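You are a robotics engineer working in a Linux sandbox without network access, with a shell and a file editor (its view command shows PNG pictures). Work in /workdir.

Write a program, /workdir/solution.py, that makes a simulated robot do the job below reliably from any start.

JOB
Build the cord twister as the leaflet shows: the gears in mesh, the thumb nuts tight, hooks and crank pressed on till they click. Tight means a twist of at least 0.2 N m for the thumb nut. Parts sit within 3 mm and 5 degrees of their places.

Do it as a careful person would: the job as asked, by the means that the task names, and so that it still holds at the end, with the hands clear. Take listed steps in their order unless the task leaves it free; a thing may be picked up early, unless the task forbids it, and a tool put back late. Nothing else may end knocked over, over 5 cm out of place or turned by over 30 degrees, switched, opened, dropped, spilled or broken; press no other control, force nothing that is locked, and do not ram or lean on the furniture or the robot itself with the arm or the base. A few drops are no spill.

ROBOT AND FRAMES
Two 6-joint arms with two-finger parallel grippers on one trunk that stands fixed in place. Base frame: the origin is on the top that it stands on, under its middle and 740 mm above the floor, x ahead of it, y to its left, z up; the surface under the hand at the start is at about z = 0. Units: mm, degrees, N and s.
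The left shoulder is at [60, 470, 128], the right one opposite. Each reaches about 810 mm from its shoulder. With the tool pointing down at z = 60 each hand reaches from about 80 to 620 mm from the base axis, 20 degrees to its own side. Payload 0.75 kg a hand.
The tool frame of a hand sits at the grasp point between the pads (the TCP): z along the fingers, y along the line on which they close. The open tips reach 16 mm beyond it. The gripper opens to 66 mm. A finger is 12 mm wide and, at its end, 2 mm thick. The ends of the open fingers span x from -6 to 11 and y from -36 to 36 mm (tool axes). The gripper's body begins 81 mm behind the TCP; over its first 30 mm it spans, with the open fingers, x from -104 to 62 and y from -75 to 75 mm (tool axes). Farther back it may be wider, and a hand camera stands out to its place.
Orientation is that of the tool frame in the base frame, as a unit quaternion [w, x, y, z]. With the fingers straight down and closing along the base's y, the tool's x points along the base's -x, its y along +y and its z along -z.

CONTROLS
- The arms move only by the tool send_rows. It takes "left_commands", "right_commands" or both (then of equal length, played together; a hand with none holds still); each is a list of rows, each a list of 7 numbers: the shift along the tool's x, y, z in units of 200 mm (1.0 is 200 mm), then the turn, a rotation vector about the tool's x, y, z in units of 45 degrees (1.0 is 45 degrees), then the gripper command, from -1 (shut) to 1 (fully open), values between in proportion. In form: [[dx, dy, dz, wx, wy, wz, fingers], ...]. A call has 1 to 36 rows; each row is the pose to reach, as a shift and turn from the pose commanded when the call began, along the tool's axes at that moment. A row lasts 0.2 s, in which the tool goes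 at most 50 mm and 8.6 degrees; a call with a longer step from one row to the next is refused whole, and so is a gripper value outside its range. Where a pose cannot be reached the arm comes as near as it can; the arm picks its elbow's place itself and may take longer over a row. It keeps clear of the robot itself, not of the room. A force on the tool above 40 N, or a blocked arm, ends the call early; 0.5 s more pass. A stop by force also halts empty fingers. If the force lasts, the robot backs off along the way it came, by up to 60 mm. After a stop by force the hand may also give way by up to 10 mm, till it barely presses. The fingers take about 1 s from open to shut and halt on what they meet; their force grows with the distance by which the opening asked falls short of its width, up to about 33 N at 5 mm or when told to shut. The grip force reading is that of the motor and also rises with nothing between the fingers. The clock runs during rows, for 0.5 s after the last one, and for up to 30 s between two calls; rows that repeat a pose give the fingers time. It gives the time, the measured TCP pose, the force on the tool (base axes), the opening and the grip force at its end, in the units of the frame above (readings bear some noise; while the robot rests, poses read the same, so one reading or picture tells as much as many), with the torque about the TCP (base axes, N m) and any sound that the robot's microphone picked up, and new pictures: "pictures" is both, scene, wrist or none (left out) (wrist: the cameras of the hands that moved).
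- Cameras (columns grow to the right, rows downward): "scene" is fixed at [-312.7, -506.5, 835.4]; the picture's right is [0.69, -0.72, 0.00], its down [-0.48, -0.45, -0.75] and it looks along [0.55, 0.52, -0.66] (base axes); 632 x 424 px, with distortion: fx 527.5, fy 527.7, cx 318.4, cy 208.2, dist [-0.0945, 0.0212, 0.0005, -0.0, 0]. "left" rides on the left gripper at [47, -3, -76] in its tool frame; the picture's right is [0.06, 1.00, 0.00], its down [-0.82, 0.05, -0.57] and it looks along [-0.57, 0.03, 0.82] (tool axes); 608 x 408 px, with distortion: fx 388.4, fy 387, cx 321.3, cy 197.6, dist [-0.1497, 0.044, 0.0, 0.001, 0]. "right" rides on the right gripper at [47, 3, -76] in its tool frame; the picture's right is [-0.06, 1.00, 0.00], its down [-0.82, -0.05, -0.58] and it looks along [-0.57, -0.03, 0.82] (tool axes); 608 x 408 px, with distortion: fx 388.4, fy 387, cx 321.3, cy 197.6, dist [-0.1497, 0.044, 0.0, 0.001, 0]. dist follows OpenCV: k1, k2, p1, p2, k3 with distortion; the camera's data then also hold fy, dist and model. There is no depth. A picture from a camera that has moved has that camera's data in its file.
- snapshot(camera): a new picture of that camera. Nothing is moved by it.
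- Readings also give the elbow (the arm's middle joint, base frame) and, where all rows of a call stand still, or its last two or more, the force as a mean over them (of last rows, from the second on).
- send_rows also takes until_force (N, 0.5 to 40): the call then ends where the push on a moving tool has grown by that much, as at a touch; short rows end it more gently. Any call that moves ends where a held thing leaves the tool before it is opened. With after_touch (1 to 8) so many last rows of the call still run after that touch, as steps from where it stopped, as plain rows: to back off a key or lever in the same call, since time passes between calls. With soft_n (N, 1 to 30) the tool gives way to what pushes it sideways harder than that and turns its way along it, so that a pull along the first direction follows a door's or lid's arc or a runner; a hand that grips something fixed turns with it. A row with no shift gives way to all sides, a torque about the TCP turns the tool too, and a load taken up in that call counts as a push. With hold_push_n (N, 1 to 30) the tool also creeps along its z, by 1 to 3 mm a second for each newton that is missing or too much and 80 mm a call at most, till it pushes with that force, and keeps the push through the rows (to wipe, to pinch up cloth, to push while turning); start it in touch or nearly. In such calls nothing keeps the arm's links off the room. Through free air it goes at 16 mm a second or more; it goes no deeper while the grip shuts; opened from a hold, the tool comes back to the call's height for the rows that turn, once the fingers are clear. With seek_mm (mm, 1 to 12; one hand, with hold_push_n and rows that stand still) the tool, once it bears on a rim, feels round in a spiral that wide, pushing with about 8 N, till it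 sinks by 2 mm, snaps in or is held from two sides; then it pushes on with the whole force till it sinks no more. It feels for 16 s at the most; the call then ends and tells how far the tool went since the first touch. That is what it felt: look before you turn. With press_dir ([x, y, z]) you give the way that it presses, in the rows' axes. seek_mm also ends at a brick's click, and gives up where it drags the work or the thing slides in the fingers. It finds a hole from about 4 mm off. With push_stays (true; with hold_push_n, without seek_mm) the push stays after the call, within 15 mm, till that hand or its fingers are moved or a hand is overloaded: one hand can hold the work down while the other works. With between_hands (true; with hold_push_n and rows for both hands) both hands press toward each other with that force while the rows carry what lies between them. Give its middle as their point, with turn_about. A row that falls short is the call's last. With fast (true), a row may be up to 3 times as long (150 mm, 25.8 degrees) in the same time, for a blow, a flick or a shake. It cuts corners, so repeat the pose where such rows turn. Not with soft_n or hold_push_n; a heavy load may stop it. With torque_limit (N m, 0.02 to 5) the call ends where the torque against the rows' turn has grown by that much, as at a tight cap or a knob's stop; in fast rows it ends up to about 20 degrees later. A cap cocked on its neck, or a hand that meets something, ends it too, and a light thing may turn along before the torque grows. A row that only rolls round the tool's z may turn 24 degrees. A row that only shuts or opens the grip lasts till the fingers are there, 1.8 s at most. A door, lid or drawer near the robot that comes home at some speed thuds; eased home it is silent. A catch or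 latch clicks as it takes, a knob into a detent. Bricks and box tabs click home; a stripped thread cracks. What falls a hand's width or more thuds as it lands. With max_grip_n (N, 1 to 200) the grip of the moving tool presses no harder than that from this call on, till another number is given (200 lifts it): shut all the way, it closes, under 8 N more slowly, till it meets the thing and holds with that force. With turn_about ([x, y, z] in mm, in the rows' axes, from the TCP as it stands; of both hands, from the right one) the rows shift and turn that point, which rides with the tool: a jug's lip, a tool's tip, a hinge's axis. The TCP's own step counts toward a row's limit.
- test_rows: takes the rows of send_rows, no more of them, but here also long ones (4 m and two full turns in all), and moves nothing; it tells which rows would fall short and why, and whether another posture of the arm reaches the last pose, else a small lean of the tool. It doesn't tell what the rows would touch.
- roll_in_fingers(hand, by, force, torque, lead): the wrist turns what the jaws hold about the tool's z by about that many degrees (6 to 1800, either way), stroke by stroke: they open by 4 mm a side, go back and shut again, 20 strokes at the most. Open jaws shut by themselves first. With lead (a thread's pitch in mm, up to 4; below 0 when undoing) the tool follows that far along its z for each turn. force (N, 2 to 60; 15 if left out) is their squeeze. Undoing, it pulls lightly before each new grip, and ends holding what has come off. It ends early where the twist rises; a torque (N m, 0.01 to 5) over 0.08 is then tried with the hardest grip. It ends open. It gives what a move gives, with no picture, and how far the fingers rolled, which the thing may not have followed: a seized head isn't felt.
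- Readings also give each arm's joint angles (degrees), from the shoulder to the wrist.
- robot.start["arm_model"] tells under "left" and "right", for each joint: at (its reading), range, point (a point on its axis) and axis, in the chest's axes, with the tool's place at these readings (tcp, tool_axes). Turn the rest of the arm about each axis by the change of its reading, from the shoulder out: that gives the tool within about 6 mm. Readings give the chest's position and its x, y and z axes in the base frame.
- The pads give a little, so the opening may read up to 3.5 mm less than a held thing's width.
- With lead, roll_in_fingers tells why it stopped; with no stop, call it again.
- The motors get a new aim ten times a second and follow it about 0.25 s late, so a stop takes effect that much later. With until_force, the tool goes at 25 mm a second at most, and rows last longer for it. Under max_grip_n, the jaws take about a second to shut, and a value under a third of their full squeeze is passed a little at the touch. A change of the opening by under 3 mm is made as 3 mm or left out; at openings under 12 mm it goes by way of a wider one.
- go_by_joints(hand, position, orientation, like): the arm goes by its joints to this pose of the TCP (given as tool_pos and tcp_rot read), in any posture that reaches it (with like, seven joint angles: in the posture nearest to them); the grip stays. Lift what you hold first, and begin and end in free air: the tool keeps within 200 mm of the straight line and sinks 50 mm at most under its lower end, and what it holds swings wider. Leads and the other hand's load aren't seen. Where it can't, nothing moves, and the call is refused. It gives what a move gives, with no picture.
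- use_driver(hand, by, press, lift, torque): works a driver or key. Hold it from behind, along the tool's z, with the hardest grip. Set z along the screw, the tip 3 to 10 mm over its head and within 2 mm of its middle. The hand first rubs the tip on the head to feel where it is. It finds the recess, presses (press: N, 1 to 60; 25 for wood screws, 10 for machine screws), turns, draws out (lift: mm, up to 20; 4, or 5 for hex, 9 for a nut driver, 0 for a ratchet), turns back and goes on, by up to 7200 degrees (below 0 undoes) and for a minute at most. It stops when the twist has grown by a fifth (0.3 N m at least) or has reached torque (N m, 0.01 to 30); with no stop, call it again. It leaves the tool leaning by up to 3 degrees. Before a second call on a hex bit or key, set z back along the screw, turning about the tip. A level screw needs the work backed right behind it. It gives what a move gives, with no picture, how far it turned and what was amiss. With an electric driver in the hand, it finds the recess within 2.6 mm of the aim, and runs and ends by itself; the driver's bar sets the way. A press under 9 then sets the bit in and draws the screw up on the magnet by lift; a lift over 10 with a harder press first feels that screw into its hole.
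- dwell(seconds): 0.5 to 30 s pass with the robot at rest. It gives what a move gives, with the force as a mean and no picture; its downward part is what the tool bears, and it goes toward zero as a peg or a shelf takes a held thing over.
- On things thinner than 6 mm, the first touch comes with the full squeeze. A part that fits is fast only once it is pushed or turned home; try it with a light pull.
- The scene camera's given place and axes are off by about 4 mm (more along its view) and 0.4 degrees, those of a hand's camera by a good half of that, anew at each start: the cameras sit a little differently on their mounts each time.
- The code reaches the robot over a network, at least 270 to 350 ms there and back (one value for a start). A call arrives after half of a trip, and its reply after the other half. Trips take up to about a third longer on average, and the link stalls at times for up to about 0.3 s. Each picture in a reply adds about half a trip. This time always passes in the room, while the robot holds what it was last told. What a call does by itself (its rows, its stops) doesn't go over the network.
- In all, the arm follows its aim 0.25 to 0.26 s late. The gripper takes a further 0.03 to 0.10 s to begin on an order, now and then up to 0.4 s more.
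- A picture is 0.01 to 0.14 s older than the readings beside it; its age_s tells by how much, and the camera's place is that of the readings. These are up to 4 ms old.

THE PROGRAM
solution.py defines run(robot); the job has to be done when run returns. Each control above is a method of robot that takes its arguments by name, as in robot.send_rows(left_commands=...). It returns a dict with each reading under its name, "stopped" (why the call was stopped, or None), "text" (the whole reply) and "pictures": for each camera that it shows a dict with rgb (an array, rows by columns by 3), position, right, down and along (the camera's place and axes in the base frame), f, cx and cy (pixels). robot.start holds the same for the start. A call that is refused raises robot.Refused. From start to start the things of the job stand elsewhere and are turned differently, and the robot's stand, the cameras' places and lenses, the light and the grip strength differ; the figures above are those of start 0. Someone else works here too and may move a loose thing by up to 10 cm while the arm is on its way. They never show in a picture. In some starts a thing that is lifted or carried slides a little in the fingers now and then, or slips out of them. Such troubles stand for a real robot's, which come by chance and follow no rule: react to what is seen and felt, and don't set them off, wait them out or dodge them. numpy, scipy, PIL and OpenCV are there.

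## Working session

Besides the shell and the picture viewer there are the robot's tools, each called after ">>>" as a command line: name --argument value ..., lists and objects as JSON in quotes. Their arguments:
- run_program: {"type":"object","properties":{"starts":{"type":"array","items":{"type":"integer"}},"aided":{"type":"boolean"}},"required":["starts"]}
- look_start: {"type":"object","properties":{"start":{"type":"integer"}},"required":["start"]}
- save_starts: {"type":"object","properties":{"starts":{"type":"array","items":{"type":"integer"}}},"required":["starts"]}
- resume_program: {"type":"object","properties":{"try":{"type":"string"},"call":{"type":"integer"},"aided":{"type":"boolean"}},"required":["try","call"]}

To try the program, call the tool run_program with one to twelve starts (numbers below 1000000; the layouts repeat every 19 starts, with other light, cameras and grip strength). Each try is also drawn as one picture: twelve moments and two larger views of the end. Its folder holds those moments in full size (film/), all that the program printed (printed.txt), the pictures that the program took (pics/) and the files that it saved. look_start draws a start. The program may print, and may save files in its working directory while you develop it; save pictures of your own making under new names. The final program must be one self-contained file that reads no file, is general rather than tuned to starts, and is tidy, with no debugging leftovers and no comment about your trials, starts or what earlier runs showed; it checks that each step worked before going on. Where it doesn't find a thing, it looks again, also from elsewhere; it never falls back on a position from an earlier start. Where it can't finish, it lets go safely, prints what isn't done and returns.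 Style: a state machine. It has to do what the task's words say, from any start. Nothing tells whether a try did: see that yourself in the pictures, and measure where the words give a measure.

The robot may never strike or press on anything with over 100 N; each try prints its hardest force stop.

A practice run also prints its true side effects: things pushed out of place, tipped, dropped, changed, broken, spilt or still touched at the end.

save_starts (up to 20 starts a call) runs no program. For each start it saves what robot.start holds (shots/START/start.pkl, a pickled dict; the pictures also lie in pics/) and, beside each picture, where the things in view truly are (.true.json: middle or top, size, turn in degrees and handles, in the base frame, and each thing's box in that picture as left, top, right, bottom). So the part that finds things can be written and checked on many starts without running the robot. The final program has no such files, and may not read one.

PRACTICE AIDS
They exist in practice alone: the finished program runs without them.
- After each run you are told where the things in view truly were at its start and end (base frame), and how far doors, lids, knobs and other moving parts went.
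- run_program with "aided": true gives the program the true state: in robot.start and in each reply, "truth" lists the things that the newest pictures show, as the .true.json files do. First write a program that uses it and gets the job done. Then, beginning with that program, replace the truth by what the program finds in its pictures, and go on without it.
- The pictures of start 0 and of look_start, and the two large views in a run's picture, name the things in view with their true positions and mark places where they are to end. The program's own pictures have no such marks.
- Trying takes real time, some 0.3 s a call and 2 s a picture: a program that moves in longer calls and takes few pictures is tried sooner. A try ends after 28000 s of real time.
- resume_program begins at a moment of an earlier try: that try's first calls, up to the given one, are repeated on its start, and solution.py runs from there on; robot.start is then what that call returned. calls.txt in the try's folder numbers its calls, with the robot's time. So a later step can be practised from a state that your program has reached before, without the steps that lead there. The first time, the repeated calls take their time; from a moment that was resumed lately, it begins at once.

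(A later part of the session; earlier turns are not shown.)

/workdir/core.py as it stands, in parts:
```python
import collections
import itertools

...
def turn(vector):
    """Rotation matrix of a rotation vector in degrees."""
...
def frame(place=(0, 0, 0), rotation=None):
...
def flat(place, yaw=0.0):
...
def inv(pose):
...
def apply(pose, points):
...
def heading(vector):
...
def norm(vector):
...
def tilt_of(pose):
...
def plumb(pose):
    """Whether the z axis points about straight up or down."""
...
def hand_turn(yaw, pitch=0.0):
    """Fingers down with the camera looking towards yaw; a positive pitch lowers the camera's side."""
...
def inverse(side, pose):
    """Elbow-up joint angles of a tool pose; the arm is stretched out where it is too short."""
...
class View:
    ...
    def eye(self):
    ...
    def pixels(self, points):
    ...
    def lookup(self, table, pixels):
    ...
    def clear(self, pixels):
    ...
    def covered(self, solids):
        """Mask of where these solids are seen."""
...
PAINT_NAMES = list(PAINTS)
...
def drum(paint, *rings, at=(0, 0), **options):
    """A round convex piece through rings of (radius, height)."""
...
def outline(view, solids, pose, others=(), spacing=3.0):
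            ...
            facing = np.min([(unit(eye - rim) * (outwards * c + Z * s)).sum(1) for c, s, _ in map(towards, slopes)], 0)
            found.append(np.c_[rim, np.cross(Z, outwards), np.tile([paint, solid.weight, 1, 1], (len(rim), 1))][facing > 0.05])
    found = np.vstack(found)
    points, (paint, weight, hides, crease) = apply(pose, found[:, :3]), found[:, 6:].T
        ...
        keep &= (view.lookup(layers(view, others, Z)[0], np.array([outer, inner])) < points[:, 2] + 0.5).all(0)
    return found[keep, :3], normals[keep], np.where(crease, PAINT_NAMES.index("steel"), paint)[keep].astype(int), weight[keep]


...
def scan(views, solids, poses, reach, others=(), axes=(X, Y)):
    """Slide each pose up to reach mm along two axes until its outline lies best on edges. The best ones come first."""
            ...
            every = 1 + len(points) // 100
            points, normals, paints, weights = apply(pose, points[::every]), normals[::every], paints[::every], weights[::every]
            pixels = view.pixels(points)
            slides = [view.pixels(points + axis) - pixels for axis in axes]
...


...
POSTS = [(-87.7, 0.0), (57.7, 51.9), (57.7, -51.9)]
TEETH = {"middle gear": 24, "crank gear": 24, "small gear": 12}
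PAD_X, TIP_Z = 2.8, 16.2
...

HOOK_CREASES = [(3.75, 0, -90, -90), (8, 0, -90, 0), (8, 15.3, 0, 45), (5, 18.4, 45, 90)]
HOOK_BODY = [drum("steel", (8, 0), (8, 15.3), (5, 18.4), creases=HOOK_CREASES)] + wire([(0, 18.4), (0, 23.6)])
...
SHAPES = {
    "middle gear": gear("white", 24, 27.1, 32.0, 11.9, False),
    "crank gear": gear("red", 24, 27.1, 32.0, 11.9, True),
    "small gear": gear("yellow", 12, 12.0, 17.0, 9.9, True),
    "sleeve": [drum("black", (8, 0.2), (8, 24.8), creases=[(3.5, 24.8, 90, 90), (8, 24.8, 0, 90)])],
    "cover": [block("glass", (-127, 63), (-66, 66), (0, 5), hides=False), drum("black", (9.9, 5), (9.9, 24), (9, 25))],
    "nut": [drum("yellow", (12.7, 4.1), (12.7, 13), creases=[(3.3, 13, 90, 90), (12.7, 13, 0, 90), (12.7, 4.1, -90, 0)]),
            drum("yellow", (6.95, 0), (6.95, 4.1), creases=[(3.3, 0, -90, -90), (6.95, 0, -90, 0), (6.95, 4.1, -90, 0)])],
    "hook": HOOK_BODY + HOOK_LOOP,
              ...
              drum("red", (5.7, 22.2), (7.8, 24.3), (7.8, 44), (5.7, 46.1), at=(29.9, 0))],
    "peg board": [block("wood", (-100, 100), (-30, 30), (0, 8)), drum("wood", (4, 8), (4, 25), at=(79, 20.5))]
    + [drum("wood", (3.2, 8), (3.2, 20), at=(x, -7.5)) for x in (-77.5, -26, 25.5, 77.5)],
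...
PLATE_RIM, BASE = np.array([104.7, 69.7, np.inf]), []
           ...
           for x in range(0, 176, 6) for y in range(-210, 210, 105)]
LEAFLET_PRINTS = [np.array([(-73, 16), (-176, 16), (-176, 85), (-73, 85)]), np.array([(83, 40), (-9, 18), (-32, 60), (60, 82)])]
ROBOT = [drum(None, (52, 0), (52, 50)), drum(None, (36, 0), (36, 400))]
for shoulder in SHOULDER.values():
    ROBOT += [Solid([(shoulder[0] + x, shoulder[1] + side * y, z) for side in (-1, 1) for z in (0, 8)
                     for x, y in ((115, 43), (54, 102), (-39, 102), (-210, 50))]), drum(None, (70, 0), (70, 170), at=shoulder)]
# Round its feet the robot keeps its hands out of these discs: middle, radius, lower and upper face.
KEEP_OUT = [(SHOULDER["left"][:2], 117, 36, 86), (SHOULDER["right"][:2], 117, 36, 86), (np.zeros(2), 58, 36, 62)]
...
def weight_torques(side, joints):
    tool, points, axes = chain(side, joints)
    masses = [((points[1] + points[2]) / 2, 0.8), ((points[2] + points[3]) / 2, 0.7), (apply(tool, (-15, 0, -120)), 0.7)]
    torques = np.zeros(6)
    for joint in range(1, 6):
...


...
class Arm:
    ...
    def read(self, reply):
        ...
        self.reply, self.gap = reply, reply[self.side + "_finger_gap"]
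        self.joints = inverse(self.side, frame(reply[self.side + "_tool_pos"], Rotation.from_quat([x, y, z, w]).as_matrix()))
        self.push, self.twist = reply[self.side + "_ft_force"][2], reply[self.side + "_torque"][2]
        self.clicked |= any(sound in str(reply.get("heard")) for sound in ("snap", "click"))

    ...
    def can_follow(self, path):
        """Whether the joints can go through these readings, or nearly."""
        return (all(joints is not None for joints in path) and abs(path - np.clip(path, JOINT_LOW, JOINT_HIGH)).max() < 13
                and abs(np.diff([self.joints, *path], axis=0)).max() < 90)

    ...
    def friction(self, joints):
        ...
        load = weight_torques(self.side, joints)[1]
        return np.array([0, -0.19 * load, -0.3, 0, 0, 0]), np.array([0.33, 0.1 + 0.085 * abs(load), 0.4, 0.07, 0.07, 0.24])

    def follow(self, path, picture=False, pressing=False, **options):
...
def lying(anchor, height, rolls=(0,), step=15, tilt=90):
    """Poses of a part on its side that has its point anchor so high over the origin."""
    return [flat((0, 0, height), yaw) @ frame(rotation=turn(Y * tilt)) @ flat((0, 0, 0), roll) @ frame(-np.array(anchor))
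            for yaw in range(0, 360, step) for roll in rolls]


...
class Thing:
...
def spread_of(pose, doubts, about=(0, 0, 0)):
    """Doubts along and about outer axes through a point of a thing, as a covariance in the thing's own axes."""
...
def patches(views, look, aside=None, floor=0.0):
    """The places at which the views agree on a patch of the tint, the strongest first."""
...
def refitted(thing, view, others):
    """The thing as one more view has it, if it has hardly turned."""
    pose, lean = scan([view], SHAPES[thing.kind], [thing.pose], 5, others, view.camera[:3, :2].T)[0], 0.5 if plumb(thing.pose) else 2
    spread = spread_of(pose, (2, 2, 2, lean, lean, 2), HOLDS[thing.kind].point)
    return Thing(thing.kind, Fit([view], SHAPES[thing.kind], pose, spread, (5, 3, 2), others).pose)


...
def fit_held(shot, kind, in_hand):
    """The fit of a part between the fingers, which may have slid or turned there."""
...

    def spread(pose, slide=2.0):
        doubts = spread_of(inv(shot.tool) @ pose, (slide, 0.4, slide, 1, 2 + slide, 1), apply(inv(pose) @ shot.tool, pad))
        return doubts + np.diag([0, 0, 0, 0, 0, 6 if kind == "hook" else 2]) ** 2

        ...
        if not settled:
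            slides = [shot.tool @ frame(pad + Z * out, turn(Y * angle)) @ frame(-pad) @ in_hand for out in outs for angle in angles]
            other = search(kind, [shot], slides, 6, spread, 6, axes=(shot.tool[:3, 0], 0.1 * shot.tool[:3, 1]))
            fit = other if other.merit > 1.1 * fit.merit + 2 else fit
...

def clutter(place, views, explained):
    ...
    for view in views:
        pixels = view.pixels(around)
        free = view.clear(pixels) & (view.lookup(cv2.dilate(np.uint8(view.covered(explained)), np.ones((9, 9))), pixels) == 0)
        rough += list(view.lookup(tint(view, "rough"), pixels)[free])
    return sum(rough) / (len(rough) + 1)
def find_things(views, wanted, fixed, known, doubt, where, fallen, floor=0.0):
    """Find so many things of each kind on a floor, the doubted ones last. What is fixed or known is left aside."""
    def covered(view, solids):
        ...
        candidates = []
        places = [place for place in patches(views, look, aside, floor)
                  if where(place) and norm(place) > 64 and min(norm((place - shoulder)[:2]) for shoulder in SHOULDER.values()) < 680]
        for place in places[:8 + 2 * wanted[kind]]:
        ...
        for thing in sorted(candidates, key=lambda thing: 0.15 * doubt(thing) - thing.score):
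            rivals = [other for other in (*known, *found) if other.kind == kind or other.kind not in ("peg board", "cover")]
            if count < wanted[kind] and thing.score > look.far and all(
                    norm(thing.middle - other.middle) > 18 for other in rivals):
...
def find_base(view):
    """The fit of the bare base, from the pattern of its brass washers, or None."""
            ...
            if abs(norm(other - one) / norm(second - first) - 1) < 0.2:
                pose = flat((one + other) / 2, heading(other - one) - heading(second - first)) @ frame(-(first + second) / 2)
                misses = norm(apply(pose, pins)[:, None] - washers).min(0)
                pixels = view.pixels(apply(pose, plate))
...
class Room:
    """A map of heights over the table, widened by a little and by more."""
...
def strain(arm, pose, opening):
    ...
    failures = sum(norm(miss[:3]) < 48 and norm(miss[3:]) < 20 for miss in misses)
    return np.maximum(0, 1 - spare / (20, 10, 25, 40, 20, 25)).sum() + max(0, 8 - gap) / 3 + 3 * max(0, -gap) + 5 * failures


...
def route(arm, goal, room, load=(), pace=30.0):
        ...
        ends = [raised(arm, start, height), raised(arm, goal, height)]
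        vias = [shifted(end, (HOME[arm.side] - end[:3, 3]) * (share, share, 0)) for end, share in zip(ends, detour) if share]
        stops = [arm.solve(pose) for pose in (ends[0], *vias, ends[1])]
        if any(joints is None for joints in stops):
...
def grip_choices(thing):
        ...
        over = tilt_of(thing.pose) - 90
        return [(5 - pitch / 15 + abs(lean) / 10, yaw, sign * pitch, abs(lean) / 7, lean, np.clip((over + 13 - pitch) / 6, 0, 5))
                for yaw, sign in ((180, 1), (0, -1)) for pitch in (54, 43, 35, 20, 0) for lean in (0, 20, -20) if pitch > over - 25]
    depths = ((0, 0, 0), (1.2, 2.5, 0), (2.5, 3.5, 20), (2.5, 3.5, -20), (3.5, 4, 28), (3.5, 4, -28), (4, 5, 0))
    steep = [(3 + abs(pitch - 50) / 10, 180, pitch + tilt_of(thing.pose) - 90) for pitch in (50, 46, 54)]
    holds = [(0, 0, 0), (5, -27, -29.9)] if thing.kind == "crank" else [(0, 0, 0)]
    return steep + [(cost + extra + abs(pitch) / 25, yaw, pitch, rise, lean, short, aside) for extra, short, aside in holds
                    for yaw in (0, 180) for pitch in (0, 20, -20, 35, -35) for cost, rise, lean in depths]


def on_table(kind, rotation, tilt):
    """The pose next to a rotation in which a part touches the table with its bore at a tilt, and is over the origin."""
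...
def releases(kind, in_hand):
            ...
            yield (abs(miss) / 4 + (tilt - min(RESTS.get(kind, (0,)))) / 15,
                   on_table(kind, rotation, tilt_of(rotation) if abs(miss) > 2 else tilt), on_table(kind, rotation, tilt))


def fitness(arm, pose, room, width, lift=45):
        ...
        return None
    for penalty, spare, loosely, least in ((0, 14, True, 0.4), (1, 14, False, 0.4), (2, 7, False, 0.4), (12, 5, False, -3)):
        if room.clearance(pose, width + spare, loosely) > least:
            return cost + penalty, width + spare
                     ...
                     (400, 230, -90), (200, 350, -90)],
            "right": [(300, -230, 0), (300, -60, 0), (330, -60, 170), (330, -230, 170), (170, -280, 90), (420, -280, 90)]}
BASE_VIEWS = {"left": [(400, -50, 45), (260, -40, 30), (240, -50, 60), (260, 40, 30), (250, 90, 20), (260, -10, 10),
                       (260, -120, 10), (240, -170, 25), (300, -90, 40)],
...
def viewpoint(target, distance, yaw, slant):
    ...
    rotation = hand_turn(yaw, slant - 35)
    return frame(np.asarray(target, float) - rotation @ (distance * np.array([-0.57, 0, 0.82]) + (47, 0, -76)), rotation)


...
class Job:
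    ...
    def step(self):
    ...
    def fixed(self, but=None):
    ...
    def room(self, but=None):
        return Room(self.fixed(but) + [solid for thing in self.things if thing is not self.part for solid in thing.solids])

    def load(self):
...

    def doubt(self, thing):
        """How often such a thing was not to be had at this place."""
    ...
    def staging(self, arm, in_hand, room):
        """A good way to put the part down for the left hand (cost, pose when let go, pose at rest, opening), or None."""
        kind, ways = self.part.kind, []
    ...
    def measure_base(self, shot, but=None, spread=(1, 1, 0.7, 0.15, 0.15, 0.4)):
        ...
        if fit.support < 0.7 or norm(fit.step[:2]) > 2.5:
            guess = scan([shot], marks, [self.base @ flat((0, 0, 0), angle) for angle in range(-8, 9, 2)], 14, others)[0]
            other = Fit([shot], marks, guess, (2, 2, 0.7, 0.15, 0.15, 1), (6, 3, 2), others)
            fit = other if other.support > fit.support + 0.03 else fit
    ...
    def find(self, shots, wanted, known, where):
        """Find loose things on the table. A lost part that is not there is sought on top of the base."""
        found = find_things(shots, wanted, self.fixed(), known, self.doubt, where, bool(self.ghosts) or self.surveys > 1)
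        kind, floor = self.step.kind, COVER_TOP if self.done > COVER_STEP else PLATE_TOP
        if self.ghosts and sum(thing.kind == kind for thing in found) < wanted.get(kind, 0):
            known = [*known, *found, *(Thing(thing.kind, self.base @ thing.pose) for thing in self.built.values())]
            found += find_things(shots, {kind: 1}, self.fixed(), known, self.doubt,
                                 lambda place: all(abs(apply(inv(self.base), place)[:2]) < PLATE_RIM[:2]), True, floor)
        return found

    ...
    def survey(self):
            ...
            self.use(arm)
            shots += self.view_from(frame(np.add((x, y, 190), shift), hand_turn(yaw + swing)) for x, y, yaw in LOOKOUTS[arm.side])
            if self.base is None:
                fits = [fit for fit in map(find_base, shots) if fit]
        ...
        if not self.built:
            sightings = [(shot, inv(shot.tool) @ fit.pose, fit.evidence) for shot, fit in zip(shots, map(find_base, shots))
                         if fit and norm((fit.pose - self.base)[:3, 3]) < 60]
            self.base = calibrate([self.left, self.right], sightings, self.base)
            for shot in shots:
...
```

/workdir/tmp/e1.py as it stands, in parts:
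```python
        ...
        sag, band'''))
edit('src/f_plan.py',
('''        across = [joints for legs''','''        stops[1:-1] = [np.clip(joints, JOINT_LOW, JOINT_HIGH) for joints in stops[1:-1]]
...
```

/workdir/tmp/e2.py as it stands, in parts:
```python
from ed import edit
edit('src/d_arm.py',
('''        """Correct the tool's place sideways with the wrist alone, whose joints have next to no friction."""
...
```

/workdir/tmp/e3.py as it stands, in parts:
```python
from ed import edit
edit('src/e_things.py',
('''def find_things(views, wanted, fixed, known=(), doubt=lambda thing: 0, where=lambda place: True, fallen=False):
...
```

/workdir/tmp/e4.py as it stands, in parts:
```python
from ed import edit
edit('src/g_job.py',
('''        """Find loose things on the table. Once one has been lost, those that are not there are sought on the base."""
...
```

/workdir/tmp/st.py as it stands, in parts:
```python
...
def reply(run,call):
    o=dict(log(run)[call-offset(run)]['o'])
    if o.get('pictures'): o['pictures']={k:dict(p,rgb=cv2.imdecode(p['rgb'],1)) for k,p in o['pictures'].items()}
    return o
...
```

```bash
cd /workdir && cp -r src tmp/src_old6 && cp core.py tmp/core_before_tidy.py && PYTHONPATH=$PYTHONPATH:.:tmp python3 - <<'EOF'
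from ed import edit
edit('src/a_geometry.py',('import collections\n','''"""Builds the cord twister: five gears, three sleeves, the cover, three thumb nuts, three hooks and the crank.

The hand cameras find the parts by their outlines. The left hand builds each part in and checks it; the right hand
hands over what the left one cannot reach. The state machine is the class Job at the end.
"""
import collections
'''))
edit('src/b_vision.py',
('''            found.append(np.c_[rim, np.cross(Z, outwards), np.tile([paint, solid.weight, 1, 1], (len(rim), 1))][facing > 0.05])
''','''            traits = np.tile([paint, solid.weight, True, True], (len(rim), 1))
            found.append(np.c_[rim, np.cross(Z, outwards), traits][facing > 0.05])
'''),
('''    return found[keep, :3], normals[keep], np.where(crease, PAINT_NAMES.index("steel"), paint)[keep].astype(int), weight[keep]
''','''    paint = np.where(crease, PAINT_NAMES.index("steel"), paint).astype(int)
    return found[keep, :3], normals[keep], paint[keep], weight[keep]
'''),
('''            points, normals, paints, weights = apply(pose, points[::every]), normals[::every], paints[::every], weights[::every]
''','''            points, normals = apply(pose, points[::every]), normals[::every]
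            paints, weights = paints[::every], weights[::every]
'''))
edit('src/c_shapes.py',
('''HOOK_CREASES = [''','''KNURL_CREASES = [(3.3, 13, 90, 90), (12.7, 13, 0, 90), (12.7, 4.1, -90, 0)]
COLLAR_CREASES = [(3.3, 0, -90, -90), (6.95, 0, -90, 0), (6.95, 4.1, -90, 0)]
HOOK_CREASES = ['''),
('creases=[(3.3, 13, 90, 90), (12.7, 13, 0, 90), (12.7, 4.1, -90, 0)]','creases=KNURL_CREASES'),
('creases=[(3.3, 0, -90, -90), (6.95, 0, -90, 0), (6.95, 4.1, -90, 0)]','creases=COLLAR_CREASES'),
('(-73, 85)]), np.array([(83, 40)','(-73, 85)]),\n                  np.array([(83, 40)'),
('''(-210, 50))]), drum(None, (70, 0), (70, 170), at=shoulder)]''','''(-210, 50))]),
              drum(None, (70, 0), (70, 170), at=shoulder)]'''))
edit('src/d_arm.py',
('''0.7), (apply(tool, (-15, 0, -120)), 0.7)]''','''0.7),
              (apply(tool, (-15, 0, -120)), 0.7)]'''),
('''        self.joints = inverse(self.side, frame(reply[self.side + "_tool_pos"], Rotation.from_quat([x, y, z, w]).as_matrix()))
''','''        tool = frame(reply[self.side + "_tool_pos"], Rotation.from_quat([x, y, z, w]).as_matrix())
        self.joints = inverse(self.side, tool)
'''),
('''        return (all(joints is not None for joints in path) and abs(path''','''        return (all(joints is not None for joints in path)
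                and abs(path'''),
('''        return np.array([0, -0.19 * load, -0.3, 0, 0, 0]), np.array([0.33, 0.1 + 0.085 * abs(load), 0.4, 0.07, 0.07, 0.24])
''','''        sag = np.array([0, -0.19 * load, -0.3, 0, 0, 0])
        return sag, np.array([0.33, 0.1 + 0.085 * abs(load), 0.4, 0.07, 0.07, 0.24])
'''))
edit('src/e_things.py',
('''    return [flat((0, 0, height), yaw) @ frame(rotation=turn(Y * tilt)) @ flat((0, 0, 0), roll) @ frame(-np.array(anchor))
''','''    return [flat(Z * height, yaw) @ frame(rotation=turn(Y * tilt)) @ flat((0, 0, 0), roll) @ frame(-np.array(anchor))
'''),
('''    pose, lean = scan([view], SHAPES[thing.kind], [thing.pose], 5, others, view.camera[:3, :2].T)[0], 0.5 if plumb(thing.pose) else 2
''','''    pose = scan([view], SHAPES[thing.kind], [thing.pose], 5, others, view.camera[:3, :2].T)[0]
    lean = 0.5 if plumb(thing.pose) else 2
'''),
('''        doubts = spread_of(inv(shot.tool) @ pose, (slide, 0.4, slide, 1, 2 + slide, 1), apply(inv(pose) @ shot.tool, pad))
''','''        hold = inv(shot.tool) @ pose
        doubts = spread_of(hold, (slide, 0.4, slide, 1, 2 + slide, 1), apply(inv(hold), pad))
'''),
(''' @ frame(-pad) @ in_hand for out in outs for angle in angles]''',''' @ frame(-pad) @ in_hand
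                      for out in outs for angle in angles]'''),
('''        pixels = view.pixels(around)
        free = view.clear(pixels) & (view.lookup(cv2.dilate(np.uint8(view.covered(explained)), np.ones((9, 9))), pixels) == 0)
''','''        pixels, known = view.pixels(around), cv2.dilate(np.uint8(view.covered(explained)), np.ones((9, 9)))
        free = view.clear(pixels) & (view.lookup(known, pixels) == 0)
'''),
('''        places = [place for place in patches(views, look, aside, floor)
                  if where(place) and norm(place) > 64 and min(''','''        places = [place for place in patches(views, look, aside, floor) if where(place) and norm(place) > 64
                  and min('''),
('''            rivals = [other for other in (*known, *found) if other.kind == kind''','''            rivals = [other for other in (*known, *found)
                      if other.kind == kind'''),
('''                pose = flat((one + other) / 2, heading(other - one) - heading(second - first)) @ frame(-(first + second) / 2)
''','''                yaw = heading(other - one) - heading(second - first)
                pose = flat((one + other) / 2, yaw) @ frame(-(first + second) / 2)
'''))
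edit('src/f_plan.py',
('''    return np.maximum(0, 1 - spare / (20, 10, 25, 40, 20, 25)).sum() + max(0, 8 - gap) / 3 + 3 * max(0, -gap) + 5 * failures
''','''    near_limits = np.maximum(0, 1 - spare / (20, 10, 25, 40, 20, 25)).sum()
    return near_limits + max(0, 8 - gap) / 3 + 3 * max(0, -gap) + 5 * failures
'''),
('''(share, share, 0)) for end, share in zip(ends, detour) if share]''','''(share, share, 0))
                for end, share in zip(ends, detour) if share]'''),
('''        return [(5 - pitch / 15 + abs(lean) / 10, yaw, sign * pitch, abs(lean) / 7, lean, np.clip((over + 13 - pitch) / 6, 0, 5))
                for yaw, sign in ((180, 1), (0, -1)) for pitch in (54, 43, 35, 20, 0) for lean in (0, 20, -20) if pitch > over - 25]
''','''        return [(5 - pitch / 15 + abs(lean) / 10, yaw, sign * pitch, abs(lean) / 7, lean,
                 np.clip((over + 13 - pitch) / 6, 0, 5)) for yaw, sign in ((180, 1), (0, -1))
                for pitch in (54, 43, 35, 20, 0) for lean in (0, 20, -20) if pitch > over - 25]
'''),
('''rise, lean, short, aside) for extra, short, aside in holds
                    for yaw in (0, 180) for pitch in (0, 20, -20, 35, -35) for cost, rise, lean in depths]''','''rise, lean, short, aside)
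                    for extra, short, aside in holds for yaw in (0, 180) for pitch in (0, 20, -20, 35, -35)
                    for cost, rise, lean in depths]'''),
('''                   on_table(kind, rotation, tilt_of(rotation) if abs(miss) > 2 else tilt), on_table(kind, rotation, tilt))''',
'''                   on_table(kind, rotation, tilt_of(rotation) if abs(miss) > 2 else tilt),
                   on_table(kind, rotation, tilt))'''),
('''    for penalty, spare, loosely, least in ((0, 14, True, 0.4), (1, 14, False, 0.4), (2, 7, False, 0.4), (12, 5, False, -3)):
''','''    margins = (0, 14, True, 0.4), (1, 14, False, 0.4), (2, 7, False, 0.4), (12, 5, False, -3)
    for penalty, spare, loosely, least in margins:
'''))
edit('src/g_job.py',
('''(170, -280, 90), (420, -280, 90)]}''','''(170, -280, 90),
                      (420, -280, 90)]}'''),
('''    return frame(np.asarray(target, float) - rotation @ (distance * np.array([-0.57, 0, 0.82]) + (47, 0, -76)), rotation)
''','''    return frame(target - rotation @ (distance * np.array([-0.57, 0, 0.82]) + (47, 0, -76)), rotation)
'''),
('''        return Room(self.fixed(but) + [solid for thing in self.things if thing is not self.part for solid in thing.solids])
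''','''        loose = [solid for thing in self.things if thing is not self.part for solid in thing.solids]
        return Room(self.fixed(but) + loose)
'''),
('''A good way to put the part down for the left hand (cost, pose when let go, pose at rest, opening), or None.''','''A way to put the part down for the left hand (cost, pose when let go, pose at rest, opening), or None.'''),
('''            guess = scan([shot], marks, [self.base @ flat((0, 0, 0), angle) for angle in range(-8, 9, 2)], 14, others)[0]
''','''            poses = [self.base @ flat((0, 0, 0), angle) for angle in range(-8, 9, 2)]
            guess = scan([shot], marks, poses, 14, others)[0]
'''),
('''        found = find_things(shots, wanted, self.fixed(), known, self.doubt, where, bool(self.ghosts) or self.surveys > 1)
''','''        fallen = bool(self.ghosts) or self.surveys > 1
        found = find_things(shots, wanted, self.fixed(), known, self.doubt, where, fallen)
'''),
('''            found += find_things(shots, {kind: 1}, self.fixed(), known, self.doubt,
                                 lambda place: all(abs(apply(inv(self.base), place)[:2]) < PLATE_RIM[:2]), True, floor)
''','''            found += find_things(shots, {kind: 1}, self.fixed(), known, self.doubt, self.on_base, fallen, floor)
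'''),
('''    def doubt(self, thing):''','''    def on_base(self, place):
        return all(abs(apply(inv(self.base), place)) < PLATE_RIM)

    def doubt(self, thing):'''),
('''hand_turn(yaw + swing)) for x, y, yaw in LOOKOUTS[arm.side])''','''hand_turn(yaw + swing))
                                    for x, y, yaw in LOOKOUTS[arm.side])'''),
('''            sightings = [(shot, inv(shot.tool) @ fit.pose, fit.evidence) for shot, fit in zip(shots, map(find_base, shots))
''','''            sightings = [(shot, inv(shot.tool) @ fit.pose, fit.evidence)
                         for shot, fit in zip(shots, map(find_base, shots))
'''))
EOF
python3 build.py final; awk 'length>120' solution.py; cat tmp/kin.py | head -80
```

```text
"""kinematic dry run of the planning: kin.py <glob> <move probability> <seed> [part k of n]"""
from st import *
import sys
pm=float(sys.argv[2]);seed=int(sys.argv[3]);kk,nn=(int(sys.argv[4]),int(sys.argv[5])) if len(sys.argv)>4 else (0,1)
rng=np.random.default_rng(seed)
def follow(s,path,picture=False,pressing=False,**o):
    if not s.can_follow(path): raise OutOfReach('cannot go that way')
    s.joints=np.clip(path[-1],JOINT_LOW-3,JOINT_HIGH+3)
def grip(s,opening,picture=False,**o):
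    s.opening=opening;s.gap=opening if opening else HOLDS[s.job.part.kind].width-1 if s.job.part else 0
Arm.follow=follow;Arm.grip=grip;Arm.look=lambda s:1;Arm.settle=lambda *a,**k:None
class K(Job):
    def note(s,*w): pass
    def relook(s,shots,reach):
        s.part.pose=flat(s.part.middle+np.r_[rng.normal(0,1,2),0],rng.normal(0,1))@frame(-s.part.middle)@s.part.pose;return True
    def measure_hold(s): pass
    def measure_base(s,*a,**k): return s.base
    def push(s,*a): return True
    def check(s):
        s.use(s.left)
        if not list(s.view_round(s.base[:3,3]+Z*10,230,1)): raise Trouble('no view')
        return s.go_on
    def screw(s): s.built[s.step].pose[2,3]=COVER_TOP;s.fast=True;return s.check
    tighten=screw
    def seek(s): return s.plan
    def survey(s): return s.finish
    def choose(s):
        n=Job.choose(s)
        if s.part is not None and rng.random()<pm:
            room=s.room()
            for _ in range(30):
                d=towards(rng.uniform(0,360))*rng.uniform(30,100);m=s.part.middle*(1,1,0)
                low=min(0,9.5-s.part.middle[2]) if s.part.kind in('hook','crank') else 0
                t=Thing(s.part.kind,flat(m+d+Z*low,rng.uniform(-180,180))@frame(-m)@s.part.pose)
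                if room.free(t,8) and t.middle[0]>50: s.part.pose=t.pose;break
        return n
    def attempt(s,state):
        def inner():
            try: return state()
            except Exception as e:
                s.log.append((s.done,state.__name__,type(e).__name__,str(e)[:45],s.part and s.part.middle.round().astype(int).tolist(),s.arm.side[0]));raise
        inner.__name__=state.__name__
        s.puts+=state.__name__=='put_down'
        import io,contextlib
        with contextlib.redirect_stdout(io.StringIO()): return Job.attempt(s,inner)
for run in [r for p in sys.argv[1].split(',') for r in runs(p)][kk::nn]:
    L=lines(run,' things ')
    if not L or offset(run): continue
    t0=time.time();q=job_at(run,L[0][0]);j=K.__new__(K);j.__dict__.update(q.__dict__);j.log=[];j.puts=0;j.left.job=j.right.job=j
    state=j.choose
    while state: state=j.attempt(state)
    print(run,'L%d'%(int(run[9:])%19),'done',j.done,'puts',j.puts,'%.0fs'%(time.time()-t0),len(j.log),j.log[:2],j.log[-1:] if len(j.log)>2 else '',flush=True)
```

```bash
cd /workdir && export PYTHONPATH=$PYTHONPATH:.:tmp; nproc; (timeout 200 python3 tmp/kin.py '039_start96' 0.3 1 &) ; cat > tmp/cmp.py <<'EOF'
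from st import *
import importlib.util,sys
run='039_start96'
for c,l in lines(run,' hold ')[:3]+lines(run,' hold ')[-3:]:
    j=job_at(run,c)
    try:
        sh=shot_at(j,run,c)
    except Exception as e: print('skip',c);continue
    if j.in_hand is None: continue
    f=fit_held(sh,j.part.kind,j.in_hand);print(l[:30],'%.2f %d'%(f.support,f.count))
c=lines(run,' things ')[0][0]
j=job_at(run,c);shots=[]
for k in range(1,c+1):
    o=log(run)[k]['o']
    if o.get('pictures'):
        for side in o['pictures']: shots.append(shot_at(j,run,k,side))
print(len(shots),find_base(shots[14]) and find_base(shots[14]).support)
j.ghosts=[Thing('nut',np.eye(4))]
wanted = collections.Counter([step.kind for step in set(STEPS)] + ["peg board", "roll"]);wanted['middle gear']=2
print([(t.kind,round(float(t.score),2)) for t in j.find(shots,wanted,[],lambda p:True)])
print(lines(run,' things ')[0][1][:700])
EOF
timeout 300 python3 tmp/cmp.py; sleep 20
```

```text
2
039_start96 L1 done 19 puts 3 21s 0 [] 
48  hold 0.64 n214 [-0.86  0.3 0.65 216
49  hold 0.83 n279 [ 0.35 -0.1 0.82 277
67  hold 0.76 n240 [ 0.38  0.0 0.78 246
789  hold 0.43 n100 [ -3.76  - 0.43 100
852  hold 0.84 n36 [ 0.46 -0.0 0.83 35
856  hold 0.13 n15 [ 2.19  0.5 0.13 15
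33 0.9135234590616375
[('peg board', 0.99), ('roll', 0.67), ('cover', 0.99), ('crank gear', 0.93), ('crank', 0.77), ('small gear', 0.94), ('small gear', 0.92), ('small gear', 0.86), ('nut', 0.96), ('nut', 0.92), ('nut', 0.86), ('sleeve', 0.95), ('sleeve', 0.95), ('sleeve', 0.93), ('middle gear', 0.69), ('hook', 0.69), ('hook', 0.66), ('hook', 0.62)]
40  things [('peg board', [395.0, -104.0, 11.0], 0.99), ('roll', [393.0, -309.0, 48.0], 0.67), ('cover', [254.0, -99.0, 12.0], 0.99), ('crank gear', [57.0, 312.0, 20.0], 0.93), ('crank', [136.0, -218.0, 8.0], 0.77), ('small gear', [397.0, 337.0, 22.0], 0.94), ('small gear', [314.0, 292.0, 22.0], 0.92), ('small gear', [231.0, 324.0, 21.0], 0.86), ('nut', [461.0, 167.0, 7.0], 0.96), ('nut', [436.0, 33.0, 6.0], 0.92), ('nut', [201.0, 108.0, 6.0], 0.86), ('sleeve', [408.0, 397.0, 13.0], 0.95), ('sleeve', [202.0, 463.0, 14.0], 0.95), ('sleeve', [366.0, 450.0, 14.0], 0.93), ('middle gear', [312.0, 374.0, 11.0], 0.69), ('hook', [492.0, -139.0, 7.0], 0.69), ('hook', [140.0, 42.0, 7.0], 0.66), ('hook
```

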